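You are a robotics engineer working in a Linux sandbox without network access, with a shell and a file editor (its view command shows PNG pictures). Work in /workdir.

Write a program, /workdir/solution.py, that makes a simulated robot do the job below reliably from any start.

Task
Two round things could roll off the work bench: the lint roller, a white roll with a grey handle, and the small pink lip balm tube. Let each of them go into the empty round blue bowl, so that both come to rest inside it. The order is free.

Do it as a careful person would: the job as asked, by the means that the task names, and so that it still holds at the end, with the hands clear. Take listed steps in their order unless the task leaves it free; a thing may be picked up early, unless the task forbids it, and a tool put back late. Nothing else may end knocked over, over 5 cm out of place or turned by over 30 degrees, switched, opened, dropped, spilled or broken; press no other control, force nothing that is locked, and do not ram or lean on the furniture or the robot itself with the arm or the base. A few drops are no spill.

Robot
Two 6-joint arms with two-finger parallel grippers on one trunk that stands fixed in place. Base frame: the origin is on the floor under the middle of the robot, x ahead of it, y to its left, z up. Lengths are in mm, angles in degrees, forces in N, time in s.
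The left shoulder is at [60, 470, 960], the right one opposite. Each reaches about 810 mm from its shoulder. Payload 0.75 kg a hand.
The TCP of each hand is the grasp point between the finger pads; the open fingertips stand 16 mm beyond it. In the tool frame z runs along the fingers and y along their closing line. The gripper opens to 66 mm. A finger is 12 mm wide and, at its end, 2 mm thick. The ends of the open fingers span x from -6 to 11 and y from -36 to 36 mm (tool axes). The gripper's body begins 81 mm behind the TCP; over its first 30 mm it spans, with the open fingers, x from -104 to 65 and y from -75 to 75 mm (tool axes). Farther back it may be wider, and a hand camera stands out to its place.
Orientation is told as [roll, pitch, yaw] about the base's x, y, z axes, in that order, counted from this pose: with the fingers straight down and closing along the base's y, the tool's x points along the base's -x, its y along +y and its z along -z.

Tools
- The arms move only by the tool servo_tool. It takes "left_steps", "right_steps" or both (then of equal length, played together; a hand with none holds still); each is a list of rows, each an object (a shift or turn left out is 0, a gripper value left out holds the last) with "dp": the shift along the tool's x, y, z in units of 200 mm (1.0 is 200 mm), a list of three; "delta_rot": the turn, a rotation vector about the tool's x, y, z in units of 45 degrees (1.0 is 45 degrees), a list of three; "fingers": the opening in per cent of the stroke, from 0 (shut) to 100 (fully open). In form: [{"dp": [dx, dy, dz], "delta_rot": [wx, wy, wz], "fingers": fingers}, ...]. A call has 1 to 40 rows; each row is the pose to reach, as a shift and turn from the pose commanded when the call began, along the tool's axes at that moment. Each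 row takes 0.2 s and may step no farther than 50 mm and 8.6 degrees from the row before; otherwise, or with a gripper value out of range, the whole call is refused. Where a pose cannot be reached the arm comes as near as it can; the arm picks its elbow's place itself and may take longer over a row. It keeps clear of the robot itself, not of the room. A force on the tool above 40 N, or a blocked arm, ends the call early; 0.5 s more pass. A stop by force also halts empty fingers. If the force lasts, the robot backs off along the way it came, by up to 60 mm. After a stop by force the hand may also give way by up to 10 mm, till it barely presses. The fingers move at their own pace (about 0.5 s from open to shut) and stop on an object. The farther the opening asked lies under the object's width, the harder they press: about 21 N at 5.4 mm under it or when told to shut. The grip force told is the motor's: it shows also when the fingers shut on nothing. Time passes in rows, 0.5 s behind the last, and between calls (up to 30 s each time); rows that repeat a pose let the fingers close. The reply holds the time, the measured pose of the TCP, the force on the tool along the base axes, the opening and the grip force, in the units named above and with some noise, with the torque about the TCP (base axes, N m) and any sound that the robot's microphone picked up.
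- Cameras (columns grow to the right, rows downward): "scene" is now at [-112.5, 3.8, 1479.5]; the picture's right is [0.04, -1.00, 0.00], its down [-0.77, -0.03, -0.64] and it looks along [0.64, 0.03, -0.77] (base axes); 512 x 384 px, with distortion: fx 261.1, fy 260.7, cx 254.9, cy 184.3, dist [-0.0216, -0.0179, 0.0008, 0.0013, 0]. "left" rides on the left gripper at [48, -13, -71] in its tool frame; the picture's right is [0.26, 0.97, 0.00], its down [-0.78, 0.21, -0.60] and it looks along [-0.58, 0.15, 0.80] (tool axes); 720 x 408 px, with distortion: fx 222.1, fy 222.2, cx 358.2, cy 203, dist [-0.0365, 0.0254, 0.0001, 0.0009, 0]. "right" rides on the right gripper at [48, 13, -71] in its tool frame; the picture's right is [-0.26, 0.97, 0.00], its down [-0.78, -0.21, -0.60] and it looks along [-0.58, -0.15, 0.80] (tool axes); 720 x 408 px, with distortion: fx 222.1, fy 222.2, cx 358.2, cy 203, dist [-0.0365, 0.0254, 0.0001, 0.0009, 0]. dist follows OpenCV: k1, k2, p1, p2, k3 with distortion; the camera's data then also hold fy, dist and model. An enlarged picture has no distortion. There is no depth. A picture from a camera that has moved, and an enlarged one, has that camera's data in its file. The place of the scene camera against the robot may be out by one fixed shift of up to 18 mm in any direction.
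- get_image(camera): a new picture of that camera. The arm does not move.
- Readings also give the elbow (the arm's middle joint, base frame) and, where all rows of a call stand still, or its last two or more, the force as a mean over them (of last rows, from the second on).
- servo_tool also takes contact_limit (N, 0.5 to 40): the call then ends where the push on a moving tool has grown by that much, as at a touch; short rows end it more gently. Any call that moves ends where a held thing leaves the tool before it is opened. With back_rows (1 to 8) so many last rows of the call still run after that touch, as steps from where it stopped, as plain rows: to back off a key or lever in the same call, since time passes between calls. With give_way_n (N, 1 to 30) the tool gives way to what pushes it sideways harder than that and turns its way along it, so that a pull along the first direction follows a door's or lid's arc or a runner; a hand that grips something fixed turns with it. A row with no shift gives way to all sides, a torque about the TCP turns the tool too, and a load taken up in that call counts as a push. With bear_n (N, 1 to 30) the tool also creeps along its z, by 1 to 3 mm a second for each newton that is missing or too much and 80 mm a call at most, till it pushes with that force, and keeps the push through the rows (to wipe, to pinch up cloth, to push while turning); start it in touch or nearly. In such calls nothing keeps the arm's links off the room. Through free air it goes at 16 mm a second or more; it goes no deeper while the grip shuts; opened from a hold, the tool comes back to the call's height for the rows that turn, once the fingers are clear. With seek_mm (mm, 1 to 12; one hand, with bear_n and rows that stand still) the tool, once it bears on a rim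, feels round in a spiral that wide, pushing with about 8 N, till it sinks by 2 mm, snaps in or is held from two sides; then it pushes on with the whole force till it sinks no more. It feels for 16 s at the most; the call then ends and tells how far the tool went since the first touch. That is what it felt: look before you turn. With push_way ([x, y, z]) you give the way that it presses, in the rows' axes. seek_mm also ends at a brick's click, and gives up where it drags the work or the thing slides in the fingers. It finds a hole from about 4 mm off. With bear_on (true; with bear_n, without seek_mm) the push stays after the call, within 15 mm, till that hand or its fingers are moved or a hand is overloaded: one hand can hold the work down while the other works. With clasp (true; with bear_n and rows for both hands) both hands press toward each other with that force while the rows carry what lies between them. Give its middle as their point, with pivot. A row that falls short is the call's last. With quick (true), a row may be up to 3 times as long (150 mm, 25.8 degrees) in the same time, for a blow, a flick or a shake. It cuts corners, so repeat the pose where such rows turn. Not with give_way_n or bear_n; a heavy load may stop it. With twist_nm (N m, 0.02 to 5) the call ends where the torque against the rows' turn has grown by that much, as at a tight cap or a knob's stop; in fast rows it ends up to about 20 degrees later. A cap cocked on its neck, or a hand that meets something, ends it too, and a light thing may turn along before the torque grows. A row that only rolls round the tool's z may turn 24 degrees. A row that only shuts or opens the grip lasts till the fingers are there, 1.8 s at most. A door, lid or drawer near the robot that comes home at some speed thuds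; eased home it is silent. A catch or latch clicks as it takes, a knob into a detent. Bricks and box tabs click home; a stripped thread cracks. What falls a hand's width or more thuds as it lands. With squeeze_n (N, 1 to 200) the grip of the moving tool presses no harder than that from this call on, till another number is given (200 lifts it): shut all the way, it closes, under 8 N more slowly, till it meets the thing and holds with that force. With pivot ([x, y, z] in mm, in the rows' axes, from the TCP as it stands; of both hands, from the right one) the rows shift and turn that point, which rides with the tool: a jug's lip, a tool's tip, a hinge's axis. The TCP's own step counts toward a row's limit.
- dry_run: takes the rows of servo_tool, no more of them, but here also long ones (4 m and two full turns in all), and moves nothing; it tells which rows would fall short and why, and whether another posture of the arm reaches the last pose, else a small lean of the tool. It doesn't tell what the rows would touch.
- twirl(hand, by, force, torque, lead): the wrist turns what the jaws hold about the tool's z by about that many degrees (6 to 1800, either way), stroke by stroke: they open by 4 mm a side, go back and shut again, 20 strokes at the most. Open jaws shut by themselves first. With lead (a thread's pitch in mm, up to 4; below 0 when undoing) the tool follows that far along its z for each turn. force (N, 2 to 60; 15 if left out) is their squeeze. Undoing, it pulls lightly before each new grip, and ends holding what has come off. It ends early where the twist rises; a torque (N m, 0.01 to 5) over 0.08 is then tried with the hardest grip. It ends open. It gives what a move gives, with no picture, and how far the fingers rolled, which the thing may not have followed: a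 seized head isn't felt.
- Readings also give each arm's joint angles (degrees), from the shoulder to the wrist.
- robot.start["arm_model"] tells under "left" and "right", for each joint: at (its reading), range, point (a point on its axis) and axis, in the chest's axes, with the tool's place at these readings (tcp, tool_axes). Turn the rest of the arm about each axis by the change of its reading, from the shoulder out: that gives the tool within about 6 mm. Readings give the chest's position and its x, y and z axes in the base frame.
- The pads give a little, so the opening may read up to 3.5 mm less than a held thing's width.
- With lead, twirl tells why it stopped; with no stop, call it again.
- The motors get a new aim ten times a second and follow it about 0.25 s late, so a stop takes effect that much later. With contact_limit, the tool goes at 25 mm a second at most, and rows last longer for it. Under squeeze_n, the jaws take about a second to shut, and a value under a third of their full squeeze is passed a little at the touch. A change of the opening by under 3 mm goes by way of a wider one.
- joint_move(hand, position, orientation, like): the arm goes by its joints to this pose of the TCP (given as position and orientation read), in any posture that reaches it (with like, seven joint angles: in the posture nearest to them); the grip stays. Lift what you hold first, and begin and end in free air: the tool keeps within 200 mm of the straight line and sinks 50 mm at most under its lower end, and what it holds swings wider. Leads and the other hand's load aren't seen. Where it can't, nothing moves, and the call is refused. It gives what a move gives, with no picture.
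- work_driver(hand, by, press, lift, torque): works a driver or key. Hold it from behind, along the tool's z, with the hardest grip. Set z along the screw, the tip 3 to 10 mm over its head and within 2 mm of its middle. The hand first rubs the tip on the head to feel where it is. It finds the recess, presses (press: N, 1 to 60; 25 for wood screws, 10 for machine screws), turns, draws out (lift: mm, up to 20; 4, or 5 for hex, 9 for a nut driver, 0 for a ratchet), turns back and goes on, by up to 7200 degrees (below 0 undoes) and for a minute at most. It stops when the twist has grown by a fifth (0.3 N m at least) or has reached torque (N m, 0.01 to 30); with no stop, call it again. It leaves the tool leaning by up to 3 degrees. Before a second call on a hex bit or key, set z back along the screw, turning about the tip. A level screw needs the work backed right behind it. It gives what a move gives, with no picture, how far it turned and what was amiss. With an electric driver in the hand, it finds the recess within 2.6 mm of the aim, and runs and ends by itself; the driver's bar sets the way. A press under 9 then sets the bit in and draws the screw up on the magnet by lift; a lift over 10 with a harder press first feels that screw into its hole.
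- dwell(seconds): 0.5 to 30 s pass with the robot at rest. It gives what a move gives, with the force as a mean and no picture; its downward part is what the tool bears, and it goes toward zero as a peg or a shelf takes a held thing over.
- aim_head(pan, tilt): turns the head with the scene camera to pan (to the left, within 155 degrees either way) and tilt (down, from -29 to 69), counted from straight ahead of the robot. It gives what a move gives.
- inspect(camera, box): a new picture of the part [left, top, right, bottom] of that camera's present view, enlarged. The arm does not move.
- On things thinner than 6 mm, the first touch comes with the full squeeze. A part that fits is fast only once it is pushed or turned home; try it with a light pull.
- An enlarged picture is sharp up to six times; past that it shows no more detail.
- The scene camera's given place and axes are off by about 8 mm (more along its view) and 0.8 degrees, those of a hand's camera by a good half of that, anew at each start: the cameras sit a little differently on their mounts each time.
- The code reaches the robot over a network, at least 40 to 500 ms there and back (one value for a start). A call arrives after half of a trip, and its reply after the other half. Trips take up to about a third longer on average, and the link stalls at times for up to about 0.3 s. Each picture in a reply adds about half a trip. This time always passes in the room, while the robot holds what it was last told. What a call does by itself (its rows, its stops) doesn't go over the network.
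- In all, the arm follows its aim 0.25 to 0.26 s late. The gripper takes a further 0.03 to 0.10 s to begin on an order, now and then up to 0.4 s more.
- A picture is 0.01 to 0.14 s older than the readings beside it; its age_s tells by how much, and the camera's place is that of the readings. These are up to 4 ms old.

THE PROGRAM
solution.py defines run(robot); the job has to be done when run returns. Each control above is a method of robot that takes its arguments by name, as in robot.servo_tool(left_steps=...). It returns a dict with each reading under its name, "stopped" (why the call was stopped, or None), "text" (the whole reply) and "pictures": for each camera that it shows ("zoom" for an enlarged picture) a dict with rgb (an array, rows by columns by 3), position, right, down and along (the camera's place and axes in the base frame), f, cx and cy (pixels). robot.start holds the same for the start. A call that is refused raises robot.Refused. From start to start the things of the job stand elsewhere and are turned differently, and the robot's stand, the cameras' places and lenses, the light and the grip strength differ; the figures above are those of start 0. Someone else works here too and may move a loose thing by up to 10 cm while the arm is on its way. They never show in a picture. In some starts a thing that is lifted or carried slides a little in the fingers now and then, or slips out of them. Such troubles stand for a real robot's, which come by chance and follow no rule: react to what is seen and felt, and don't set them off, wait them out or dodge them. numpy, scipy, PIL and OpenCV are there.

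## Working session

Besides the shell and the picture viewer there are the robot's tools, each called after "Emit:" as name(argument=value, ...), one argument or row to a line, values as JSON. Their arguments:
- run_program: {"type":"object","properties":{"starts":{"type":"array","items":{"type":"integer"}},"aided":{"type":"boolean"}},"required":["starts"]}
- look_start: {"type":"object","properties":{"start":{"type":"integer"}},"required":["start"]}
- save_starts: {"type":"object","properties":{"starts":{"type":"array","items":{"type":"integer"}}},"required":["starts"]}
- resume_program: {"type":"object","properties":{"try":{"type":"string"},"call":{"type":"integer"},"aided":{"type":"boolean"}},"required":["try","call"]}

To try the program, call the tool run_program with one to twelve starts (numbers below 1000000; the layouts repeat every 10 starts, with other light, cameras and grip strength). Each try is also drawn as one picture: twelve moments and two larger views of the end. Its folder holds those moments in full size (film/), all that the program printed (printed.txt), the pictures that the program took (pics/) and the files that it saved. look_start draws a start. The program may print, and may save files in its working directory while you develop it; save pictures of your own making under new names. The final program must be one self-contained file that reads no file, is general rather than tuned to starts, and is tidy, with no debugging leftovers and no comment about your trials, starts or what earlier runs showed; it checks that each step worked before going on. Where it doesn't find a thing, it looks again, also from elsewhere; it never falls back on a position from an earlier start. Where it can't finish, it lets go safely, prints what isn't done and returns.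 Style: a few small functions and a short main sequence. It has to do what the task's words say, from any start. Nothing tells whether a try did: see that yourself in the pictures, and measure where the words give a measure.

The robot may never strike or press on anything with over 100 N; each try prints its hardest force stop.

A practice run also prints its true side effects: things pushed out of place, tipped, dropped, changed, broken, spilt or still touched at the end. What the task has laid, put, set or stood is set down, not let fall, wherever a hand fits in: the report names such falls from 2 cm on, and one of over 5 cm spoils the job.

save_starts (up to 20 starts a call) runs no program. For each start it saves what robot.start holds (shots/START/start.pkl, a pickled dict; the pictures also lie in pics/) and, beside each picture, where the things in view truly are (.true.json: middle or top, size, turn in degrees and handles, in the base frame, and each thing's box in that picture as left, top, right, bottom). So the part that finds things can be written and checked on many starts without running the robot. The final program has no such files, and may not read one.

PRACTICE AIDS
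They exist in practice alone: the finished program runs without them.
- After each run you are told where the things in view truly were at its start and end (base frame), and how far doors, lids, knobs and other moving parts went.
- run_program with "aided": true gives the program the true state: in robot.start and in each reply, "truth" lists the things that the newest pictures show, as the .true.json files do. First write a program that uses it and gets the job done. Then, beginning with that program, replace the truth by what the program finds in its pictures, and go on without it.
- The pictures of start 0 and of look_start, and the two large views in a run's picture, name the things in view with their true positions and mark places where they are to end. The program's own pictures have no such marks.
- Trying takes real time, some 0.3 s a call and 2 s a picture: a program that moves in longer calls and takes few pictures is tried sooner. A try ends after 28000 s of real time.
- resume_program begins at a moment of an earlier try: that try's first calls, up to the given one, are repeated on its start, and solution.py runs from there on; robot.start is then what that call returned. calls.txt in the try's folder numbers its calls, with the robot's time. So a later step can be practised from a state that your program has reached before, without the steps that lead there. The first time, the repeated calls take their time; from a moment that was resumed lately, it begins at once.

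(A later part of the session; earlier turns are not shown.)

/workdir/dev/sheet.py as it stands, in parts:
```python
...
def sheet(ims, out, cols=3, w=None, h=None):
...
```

```bash
cd /workdir; cat > dev/geo.py <<'E'
import numpy as np, cv2, pickle
np.set_printoptions(suppress=True, precision=1, linewidth=160)
def axes(p): return np.array([p['right'],p['down'],p['along']])
def project(p,P):
    P=np.asarray(P,float); c=(P-p['position'])@axes(p).T
    x,y=c[...,0]/c[...,2],c[...,1]/c[...,2]
    if 'dist' in p:
        k1,k2,p1,p2,k3=p['dist']; r=x*x+y*y; g=1+k1*r+k2*r*r+k3*r**3
        x,y=x*g+2*p1*x*y+p2*(r+2*x*x),y*g+p1*(r+2*y*y)+2*p2*x*y
    return np.stack([p['f']*x+p['cx'],p.get('fy',p['f'])*y+p['cy']],-1)
def rays(p,uv):
    uv=np.asarray(uv,float).reshape(-1,1,2)
    K=np.array([[p['f'],0,p['cx']],[0,p.get('fy',p['f']),p['cy']],[0,0,1]])
    n=cv2.undistortPoints(uv,K,np.asarray(p.get('dist',np.zeros(5)),float)).reshape(-1,2)
    return np.c_[n,np.ones(len(n))]@axes(p)
def onplane(p,uv,z):
    d=rays(p,uv); return p['position']+d*((z-p['position'][2])/d[:,2])[:,None]
def topview(p,c,z,half,s=1.0,yaw=0):
    g=np.arange(-half,half,s); a=np.radians(yaw)
    U,V=np.meshgrid(g,-g)
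    P=np.stack([c[0]+U*np.cos(a)-V*np.sin(a),c[1]+U*np.sin(a)+V*np.cos(a),np.full_like(U,z,dtype=float)],-1)
    uv=project(p,P).astype(np.float32)
    return cv2.remap(p['rgb'],uv[...,0],uv[...,1],cv2.INTER_CUBIC)
E
python3 - <<'E'
import sys; sys.path.insert(0,'dev')
from geo import *; from sheet import sheet
L=pickle.load(open('runs/003_start0/log.pkl','rb'))
Z=[r['pictures']['zoom'] for n,r in L if n=='inspect']
def grid(im,half,s):
    im=im[...,::-1].copy()
    n=im.shape[0]
    for v in range(-half//20*20+20,half,20):
        k=int((v+half)/s); 
        for w in range(-half//20*20+20,half,20):
            cv2.circle(im,(k,int((w+half)/s)),1 if (v or w) else 3,(0,0,255),-1)
    return im
sheet([grid(topview(Z[0],(566,113),853,160,.5),160,.5),grid(topview(Z[1],(566,113),765,160,.5),160,.5),grid(topview(Z[2],(528,-178),786,160,.5,-20),160,.5),grid(topview(Z[0],(344,51),770,80,.25,-45),80,.25)],'pics/a.png',2)
E
```

```text
(no output)
```

View /workdir/pics/a.png

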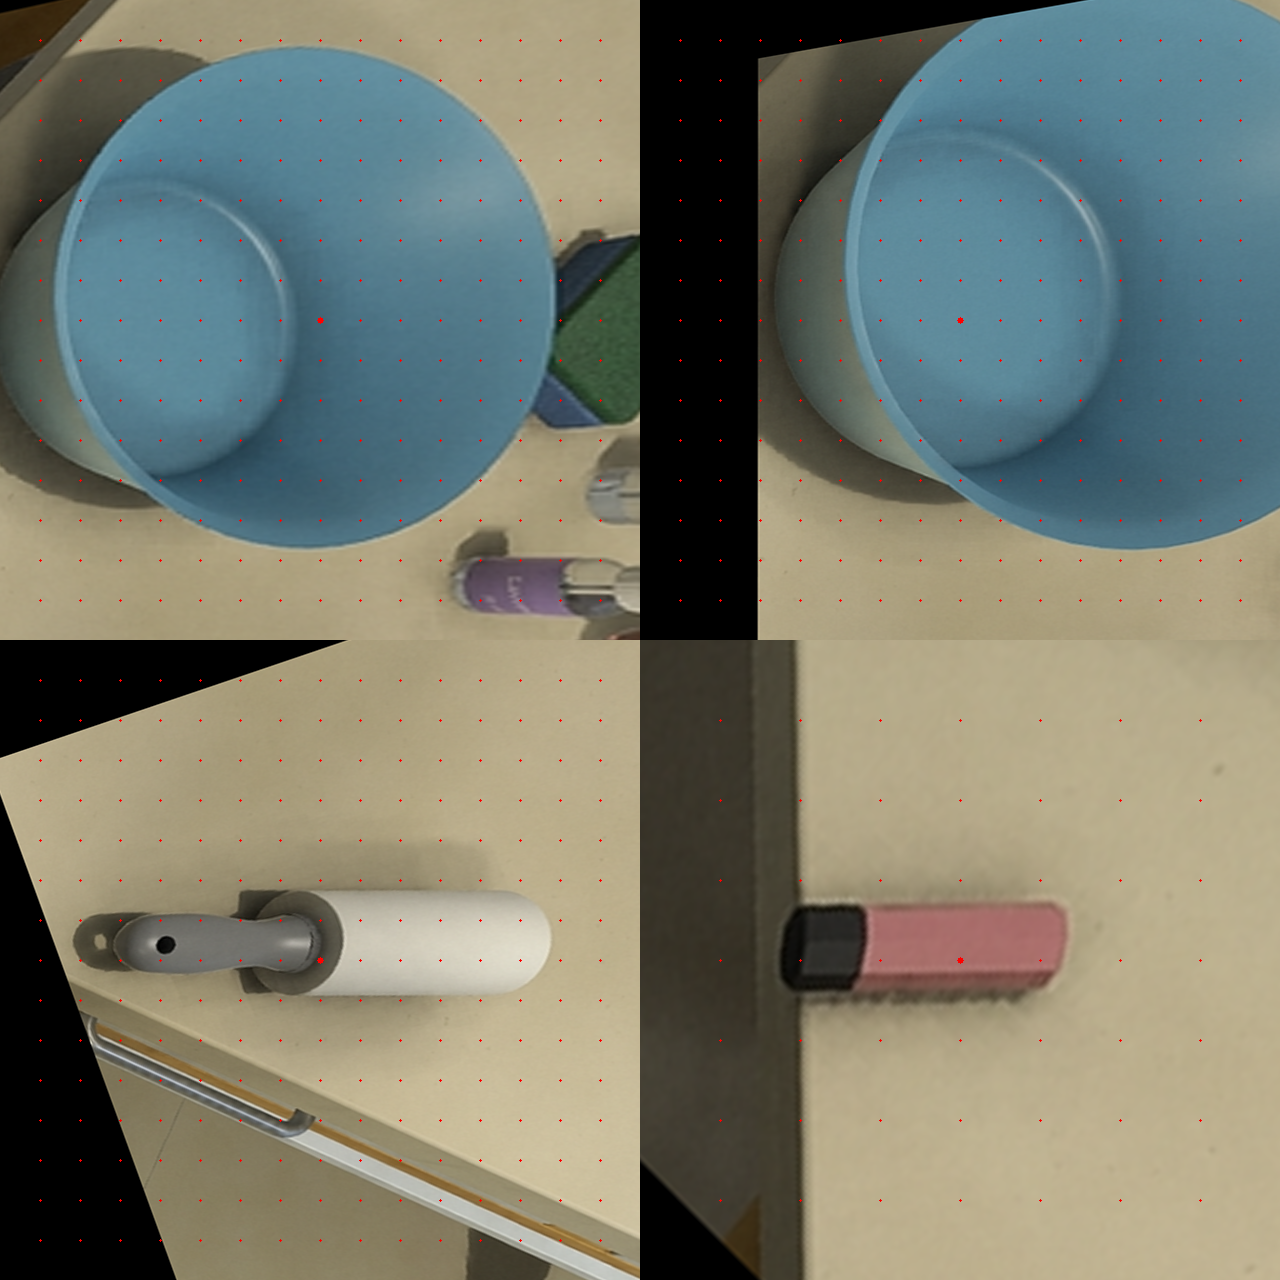

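```bash
cd /workdir; cat > dev/lib2.py <<'E'
import pickle
import numpy as np
import cv2
from scipy.spatial.transform import Rotation as Rot
np.set_printoptions(suppress=True, precision=1, linewidth=160)
R0 = np.diag([-1.0, 1.0, -1.0])
SH = {"left": np.array([60., 470, 960]), "right": np.array([60., -470, 960])}
LOG = []
def wrap(a): return (a + 180) % 360 - 180
def axes(pose): return Rot.from_euler("ZXY", [pose[3], pose[4], -pose[5]], degrees=True).as_matrix() @ R0
def heading(v): return np.degrees(np.arctan2(v[1], v[0]))
def unit(a): return np.array([np.cos(np.radians(a)), np.sin(np.radians(a)), 0])
def reach(hand, pose):
    w = pose[:3] - 200 * axes(pose)[:, 2] - SH[hand]
    return (302 + np.sqrt(300**2 - (47 - w[2])**2) if w[2] < 94 else np.sqrt(606**2 - w[2]**2)) - np.hypot(w[0], w[1])
class Arm:
    def __init__(s, robot, hand):
        s.r, s.h, s.last = robot, hand, robot.start
        s.cmd = np.zeros(6); s.cmd = s.pose()
    def pose(s):
        y, l, t = Rot.from_euler("xyz", s.last[s.h + "_orientation"], degrees=True).as_euler("ZXY", degrees=True)
        return np.r_[s.last[s.h + "_position"], s.cmd[3] + wrap(y - s.cmd[3]), l, -t]
    def gap(s): return s.last[s.h + "_finger_gap"]
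    def glide(s, goal, step=25., fingers=None, hold=1, **k):
        d = goal - s.cmd
        n = int(max(1, np.ceil(np.linalg.norm(d[:3]) / step), np.ceil(np.abs(d[3:]).sum() / 7)))
        path = [s.cmd + d * i / n for i in range(1, n + 1)] + [goal] * hold
        for i in range(0, len(path), 22):
            A = axes(s.cmd)
            rows = [{"dp": (A.T @ (q[:3] - s.cmd[:3]) / 200).tolist(), "delta_rot": (Rot.from_matrix(A.T @ axes(q)).as_rotvec(degrees=True) / 45).tolist()} for q in path[i:i + 22]]
            if fingers is not None: rows[0]["fingers"] = fingers
            s.last = s.r.servo_tool(**{s.h + "_steps": rows}, **k)
            s.cmd = path[i:i + 22][-1].copy()
            print("  ", s.h[0], s.last["time_s"], "at", s.pose(), "lag", (s.pose() - s.cmd), "F", s.last[s.h + "_contact_force"], "gap", s.gap(), s.last["stopped"] or "")
            if s.last["stopped"]: s.cmd = s.pose(); return False
        return True
    def settle(s, goal, tol=2.5, tries=4):
        for _ in range(tries):
            e = goal - s.pose()
            if np.linalg.norm(e[:3]) < tol and np.abs(e[3:]).max() < 1.5: break
            s.glide(s.cmd + e, 15)
    def grip(s, mm): s.glide(s.cmd.copy(), fingers=100 * mm / 66, hold=4)
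    def sink(s, z, step=4.):
        while s.pose()[2] > z + 1:
            z0 = s.pose()[2]; d = min(step, max(z0 - z, 2))
            s.glide(s.cmd - [0, 0, d, 0, 0, 0])
            if z0 - s.pose()[2] < 0.35 * d and s.pose()[2] - s.cmd[2] > 8: return True
        return False
    def shot(s, tag, cam=None, box=None):
        cam = cam or s.h
        rep = s.r.inspect(camera=cam, box=box) if box else s.r.get_image(camera=cam)
        pic = list(rep["pictures"].values())[0]
        T = truth(rep)
        LOG.append(dict(tag=tag, hand=s.h, cam=cam, pic=pic, pose=s.pose(), gap=s.gap(), truth=T, q=s.last[s.h + "_joint angles"]))
        TRUE.update(T)
        print(tag, {k[:4]: (v["centre"], v["yaw"], v["tilt"]) for k, v in T.items() if k in NAMES})
        return pic
NAMES = ROLLER, BOWL, TUBE = "lint roller", "blue wash bowl", "pink lip balm tube"
TRUE = {}
def save(): pickle.dump(LOG, open("log.pkl", "wb"))
def truth(rep):
    t = rep.get("truth", [])
    return {k["name"]: k for k in (t["things"] if isinstance(t, dict) else t)}
E
cat dev/lib2.py - > solution.py <<'E'
PARK = {"left": np.array([260., 380, 1060, -30, 0, 0]), "right": np.array([260., -380, 1060, 30, 0, 0])}
def up(p, z): q = p.copy(); q[2] = z; return q
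def back(p, d): q = p.copy(); q[:3] -= d * axes(p)[:, 2]; return q
def posed(hand, P, yaw, tilt, spare=12):
    rad = heading(P - SH[hand]); yaw = rad + wrap(yaw - rad)
    for lean in sorted(range(-30, 31, 2), key=abs):
        q = np.r_[P, yaw, lean, tilt]
        if reach(hand, q) > spare: return q
def survey(arms):
    a = arms["left"]
    a.shot("survey", "scene"); a.shot("surveyzoom", "scene", [150, 100, 390, 280])
def pick(a, q, name, opening, touch):
    a.glide(up(back(q, 120), max(a.cmd[2] - 100, 930)), 35, fingers=100)
    a.glide(back(q, 120)); a.shot("high " + name)
    a.glide(back(q, 55)); a.settle(back(q, 55)); a.shot("low " + name)
    a.glide(a.cmd + up(q, q[2] + 14) - a.pose(), 12, fingers=opening / .66); a.settle(up(q, q[2] + 12), tries=2); a.shot("near " + name)
    print("touch", a.sink(q[2] - (15 if touch else 0)))
    a.grip(0); a.shot("gripped " + name)
    return a.pose()
def into_bowl(a, name, along, side, pitch, z):
    c = np.array(TRUE[BOWL]["centre"]); yaw = heading(c - SH[a.h])
    P = c + along * unit(yaw) + side * unit(yaw + 90); P[2] = z
    q = np.r_[P, yaw, 0, pitch]
    print("place", q, reach(a.h, q), reach(a.h, up(q, 930)))
    h = up(a.cmd, 950); a.glide(h, 20); a.shot("lifted " + name)
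    m = up(q, 940); m[:3] -= 110 * unit(yaw); a.glide(m, 20); a.shot("before " + name)
    a.glide(up(q, 930), 20); a.settle(up(q, 905), 4); a.shot("over " + name)
    a.glide(a.cmd + up(q, z + 35) - a.pose(), 12); a.settle(up(q, z + 30), 3, 2); a.shot("in " + name)
    print("touch", a.sink(z - 25)); a.shot("down " + name); a.shot("down " + name, "scene", [190, 110, 310, 200])
    g = a.gap(); a.grip(g + 8); a.grip(g + 16); a.shot("let go " + name)
    a.glide(up(a.cmd, 980), 15); a.shot("above " + name); a.glide(PARK[a.h], 35, fingers=100)
def tilt_for(P, z, hand="left"):
    yaw = heading(P - SH[hand])
    return next(t for t in range(5, 60) if min(reach(hand, np.r_[P[:2], h, yaw, 0, t]) for h in (z, 930)) > 6)
def run(robot):
    try: job(robot)
    finally: save()
def job(robot):
    arms = {h: Arm(robot, h) for h in SH}; L, R = arms["left"], arms["right"]
    for a in arms.values(): a.glide(PARK[a.h], 40)
    robot.aim_head(pan=0, tilt=48); survey(arms)
    c = np.array(TRUE[BOWL]["centre"]); rad = heading(c - SH["left"])
    t = tilt_for(c + 20 * unit(rad + 90), 783)
    q = posed("left", np.array(TRUE[TUBE]["centre"]) + 6 * unit(-45) + [0, 0, 8], -45, t)
    pick(L, q, TUBE, 46, True)
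    into_bowl(L, TUBE, 0, 20, t, 785)
    for _ in range(2):
        survey(arms)
        r = TRUE[ROLLER]; yaw = r["yaw"]; P = np.array(r["centre"]) - 40 * unit(yaw) + [0, 0, 2]
        t = tilt_for(c - 47 * unit(rad), 805)
        q = posed("left", P, yaw, t + 9)
        if q is not None and abs(q[4]) < 5 and abs(wrap(yaw - heading(P - SH["left"]))) < 60:
            pick(L, q, ROLLER, 56, False)
            into_bowl(L, ROLLER, -47, -10, t, 805)
            break
        q = posed("right", P, yaw, 0)
        g = pick(R, q, ROLLER, 56, False)
        R.glide(up(R.cmd, 950), 20); R.shot("lifted " + ROLLER)
        S = np.array(TRUE0[TUBE]["centre"]) + 55 * unit(-45); S[2] = g[2]
        q = posed("right", S, -50, 0)
        R.glide(up(q, 940), 20); R.shot("turned " + ROLLER)
        R.glide(up(q, g[2] + 30), 15); R.settle(up(q, g[2] + 20), 3, 2); R.sink(g[2]); R.shot("set " + ROLLER)
        gap = R.gap(); R.grip(gap + 8); R.grip(56); R.glide(up(R.cmd, 980), 15); R.shot("left " + ROLLER); R.glide(PARK["right"], 35, fingers=100)
    survey(arms)
TRUE0 = {}
_s = survey
def survey(arms):
    _s(arms)
    if not TRUE0: TRUE0.update(TRUE)
E
```

```text
(no output)
```

Emit:
run_program(
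  starts=[0,6],
  aided=true,
)

```text
start 0: the program ran to its end; ended at 148 s after 123 calls; force stops 0; side effects: none; picture: runs/005_start0/film.png
truly, at the start (base frame, mm): lint roller middle [528.0, -178.0, 786.0], turned -20.0 degrees; blue wash bowl middle [566.0, 113.0, 806.0], turned -135.0 degrees; pink lip balm tube middle [344.0, 51.0, 770.0], turned -135.0 degrees
truly, at the end (base frame, mm): lint roller middle [411.0, -23.0, 786.0], turned -52.0 degrees; blue wash bowl middle [560.0, 117.0, 806.0], turned -135.0 degrees; pink lip balm tube middle [558.0, 131.0, 774.0], turned 55.0 degrees
truly, parts that move: lavender mist bottle button slides from 0 (shut) to 4 (open) mm: -0 at the start, -0 to -0 on the way, -0 at the end; left bench drawer slides from 0 (shut) to 310 (open) mm: 0 at the start, 0 to 0 on the way, 0 at the end; small clear mist bottle button on the bench slides from 0 (shut) to 4 (open) mm: -0 at the start, -0 to -0 on the way, -0 at the end; amber spray bottle trigger on the bench turns from 0 (shut) to 20 (open) degrees: -0 at the start, -0 to -0 on the way, -0 at the end; white mist bottle button on the bench slides from 0 (shut) to 4 (open) mm: -0 at the start, -0 to -0 on the way, -0 at the end
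 -0.3   3.8 -31.2   0.1   0.7  -0.4] F [2.7, 7.6, 10.8] gap 28.1 
   r 126.4 at [379.8   8.5 786.3 -49.8  -1.3   0.3] lag [ -3.4   0.2 -52.3   0.3  -0.6  -0.1] F [5.8, 11.3, -3.0] gap 28.1 
   r 127.6 at [380.7   5.9 792.6 -50.1  -1.8   0.4] lag [ -5.6  -6.  -67.1   0.2  -2.4   0.3] F [-0.8, 0.4, -9.2] gap 28.1 
   r 128.6 at [381.1   6.4 793.5 -50.2  -1.7   0.4] lag [ -5.2  -5.5 -62.2   0.1  -2.3   0.3] F [0.6, -0.3, -6.5] gap 28.1 
   r 129.6 at [382.2   7.4 793.8 -50.2  -1.3   0.3] lag [ -4.1  -4.5 -57.9   0.1  -1.9   0.2] F [3.7, 6.1, -3.0] gap 28.3 
   r 130.7 at [382.9   8.3 793.9 -50.2  -0.9   0.3] lag [ -3.4  -3.6 -53.8   0.1  -1.5   0.2] F [2.5, 3.9, -2.3] gap 28.3 
   r 131.7 at [384.    9.7 793.8 -50.3  -0.4   0.1] lag [ -2.3  -2.2 -49.9  -0.   -1.    0. ] F [7.6, 11.4, 0.6] gap 28.3 
   r 132.7 at [384.5  10.5 793.7 -50.3  -0.1  -0. ] lag [ -1.8  -1.4 -46.   -0.   -0.7  -0.1] F [9.3, 14.3, 1.9] gap 28.3 
   r 133.7 at [384.1  11.3 791.3 -50.2   0.2   0. ] lag [ -2.2  -0.6 -44.4   0.1  -0.4  -0.1] F [8.8, 12.7, 3.0] gap 28.1 
   r 134.8 at [384.7  12.3 791.5 -50.3   0.5  -0.1] lag [ -1.6   0.4 -40.3  -0.   -0.1  -0.2] F [4.6, 6.1, 5.1] gap 28.1 
   r 135.8 at [385.4  13.4 791.1 -50.3   0.8  -0.2] lag [ -0.9   1.5 -36.7  -0.    0.2  -0.3] F [1.0, 0.6, 6.6] gap 28.1 
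   r 136.8 at [385.2  14.4 787.8 -50.2   1.   -0.3] lag [ -1.1   2.5 -36.3   0.1   0.4  -0.4] F [-7.3, -10.2, 6.0] gap 28.1 
set lint roller {'lint': ([410.0, -16.0, 787.0], -52.0, 13), 'blue': ([560.0, 117.0, 806.0], -135.0, 0), 'pink': ([558.0, 131.0, 774.0], 55.0, 90)}
   r 138.8 at [385.   13.5 784.9 -50.2   0.8  -0.2] lag [ -1.3   1.6 -39.2   0.1   0.2  -0.3] F [-1.0, -1.9, 5.1] gap 36.2 
   r 140.7 at [384.7  13.4 783.3 -50.2   0.6  -0.1] lag [ -1.6   1.5 -40.8   0.1  -0.   -0.2] F [-11.4, -17.2, 2.1] gap 56.2 
   r 143.8 at [385.2  13.3 941.5 -50.3   1.4  -0.4] lag [ -1.1   1.4 -38.5  -0.    0.8  -0.5] F [-1.9, -3.9, 1.7] gap 56.2 
left lint roller {'lint': ([411.0, -23.0, 786.0], -52.0, 0), 'blue': ([560.0, 117.0, 806.0], -135.0, 0), 'pink': ([558.0, 131.0, 774.0], 55.0, 90)}
   r 147.4 at [ 259.6 -379.1 1014.    29.9    0.5    0.1] lag [ -0.4   0.9 -46.   -0.1   0.5   0.1] F [9.0, 5.0, 2.2] gap 66.1 
survey {'lint': ([411.0, -23.0, 786.0], -52.0, 0), 'blue': ([560.0, 117.0, 806.0], -135.0, 0), 'pink': ([558.0, 131.0, 774.0], 55.0, 90)}
surveyzoom {'lint': ([411.0, -23.0, 786.0], -52.0, 0), 'blue': ([560.0, 117.0, 806.0], -135.0, 0), 'pink': ([558.0, 131.0, 774.0], 55.0, 90)}

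start 6: the program ran to its end; ended at 171 s after 128 calls; force stops 0; side effects: none; picture: runs/005_start6/film.png
truly, at the start (base frame, mm): lint roller middle [521.0, -90.0, 786.0], turned 122.0 degrees; blue wash bowl middle [636.0, 113.0, 806.0], turned -135.0 degrees; pink lip balm tube middle [415.0, 51.0, 770.0], turned -135.0 degrees
truly, at the end (base frame, mm): lint roller middle [622.0, -83.0, 786.0], turned 113.0 degrees; blue wash bowl middle [637.0, 126.0, 806.0], turned -135.0 degrees; pink lip balm tube middle [638.0, 141.0, 774.0], turned -116.0 degrees; left bench drawer middle [755.0, -122.0, 633.0], slid to 0.0 (shut 0.0, open 310.0); lavender mist pump middle [827.0, -35.0, 808.0], turned -50.0 degrees; lavender mist bottle button middle [827.0, -35.0, 857.0], slid to -0.0 (shut 0.0, open 4.0); clear spray hood middle [827.0, -35.0, 855.0], turned -50.0 degrees; lavender mist bottle middle [827.0, -35.0, 800.0], turned -50.0 degrees
truly, parts that move: lavender mist bottle button slides from 0 (shut) to 4 (open) mm: -0 at the start, -0 to -0 on the way, -0 at the end; left bench drawer slides from 0 (shut) to 310 (open) mm: 0 at the start, 0 to 0 on the way, 0 at the end; small clear mist bottle button on the bench slides from 0 (shut) to 4 (open) mm: -0 at the start, -0 to -0 on the way, -0 at the end; amber spray bottle trigger on the bench turns from 0 (shut) to 20 (open) degrees: -0 at the start, -0 to -0 on the way, -0 at the end
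 ] F [1.2, -1.1, -2.8] gap 0.0 
   r 149.8 at [ 683.5 -125.4  852.3  129.8  -34.5  -31.9] lag [ 764.7 -464.4  -44.2  154.6 -151.1   -8.9] F [1.5, 1.2, -3.5] gap 0.0 
   r 150.8 at [ 683.5 -125.3  852.5  129.8  -34.5  -31.9] lag [ 764.7 -464.3  -40.   154.6 -151.1   -8.9] F [0.7, -1.1, -3.3] gap 0.0 
   r 151.9 at [ 682.  -124.8  850.9  130.1  -34.   -31.8] lag [ 763.2 -463.8  -37.6  154.9 -150.6   -8.8] F [12.9, 11.2, -4.8] gap 0.0 
   r 152.9 at [ 682.  -124.7  851.   130.1  -34.   -31.8] lag [ 763.2 -463.7  -33.5  154.9 -150.6   -8.8] F [13.3, 9.9, -4.4] gap 0.0 
   r 154.0 at [ 682.1 -124.7  854.5  130.1  -34.   -31.8] lag [ 763.3 -463.7  -26.   154.9 -150.6   -8.8] F [-3.7, -4.6, -4.0] gap 0.0 
   r 155.2 at [ 682.6 -124.3  857.6  130.   -34.3  -31.8] lag [ 763.8 -463.3  -18.9  154.8 -151.    -8.8] F [9.5, 7.3, -5.4] gap 0.0 
   r 156.3 at [ 682.2 -124.7  853.8  130.1  -34.1  -32.1] lag [ 763.4 -463.7  -18.7  154.8 -150.7   -9.1] F [7.5, 5.5, -7.4] gap 0.0 
   r 157.2 at [ 681.7 -124.2  853.1  130.2  -33.9  -31.9] lag [ 762.9 -463.2  -15.4  155.  -150.5   -8.9] F [6.0, 5.0, -6.1] gap 0.0 
   r 158.4 at [ 684.7 -121.5  882.3  130.3  -36.   -31.9] lag [ 765.9 -460.5   17.8  155.1 -152.6   -8.9] F [-9.7, -9.8, 3.0] gap 0.0 
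set lint roller {'lint': ([622.0, -82.0, 786.0], 126.0, 90), 'blue': ([637.0, 126.0, 806.0], -135.0, 0), 'pink': ([638.0, 141.0, 774.0], -116.0, 90)}
   r 160.7 at [ 684.8 -121.5  884.2  130.4  -36.3  -32. ] lag [ 766.  -460.5   19.7  155.2 -152.9   -9.1] F [-5.5, -6.1, 2.4] gap 8.0 
   r 162.8 at [ 684.7 -121.3  884.1  130.4  -36.3  -32. ] lag [ 765.9 -460.3   19.6  155.2 -152.9   -9.1] F [-5.1, -4.5, 2.3] gap 55.6 
   r 165.4 at [ 650.6 -148.4  809.   132.7  -37.8  -33.6] lag [ 731.8 -487.4 -171.   157.4 -154.5  -10.6] F [-28.2, -15.2, 23.6] gap 55.6 
left lint roller {'lint': ([622.0, -83.0, 786.0], 113.0, 90), 'blue': ([637.0, 126.0, 806.0], -135.0, 0), 'pink': ([638.0, 141.0, 774.0], -116.0, 90)}
   r 169.0 at [396.5 -76.7 832.8 169.4 -72.  -77.2] lag [ 209.6  149.2 -210.1  151.1  -97.   -72.3] F [1.1, -1.6, 5.0] gap 65.6 
   r 169.9 at [396.2 -77.4 834.2 170.6 -72.1 -78.7] lag [ 136.2  302.6 -225.8  140.6  -72.1  -78.7] F [2.2, -1.9, 5.8] gap 65.6 
survey {'lint': ([622.0, -83.0, 786.0], 113.0, 90), 'blue': ([637.0, 126.0, 806.0], -135.0, 0), 'pink': ([638.0, 141.0, 774.0], -116.0, 90)}
surveyzoom {'lint': ([622.0, -83.0, 786.0], 113.0, 90), 'blue': ([637.0, 126.0, 806.0], -135.0, 0), 'pink': ([638.0, 141.0, 774.0], -116.0, 90)}
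```

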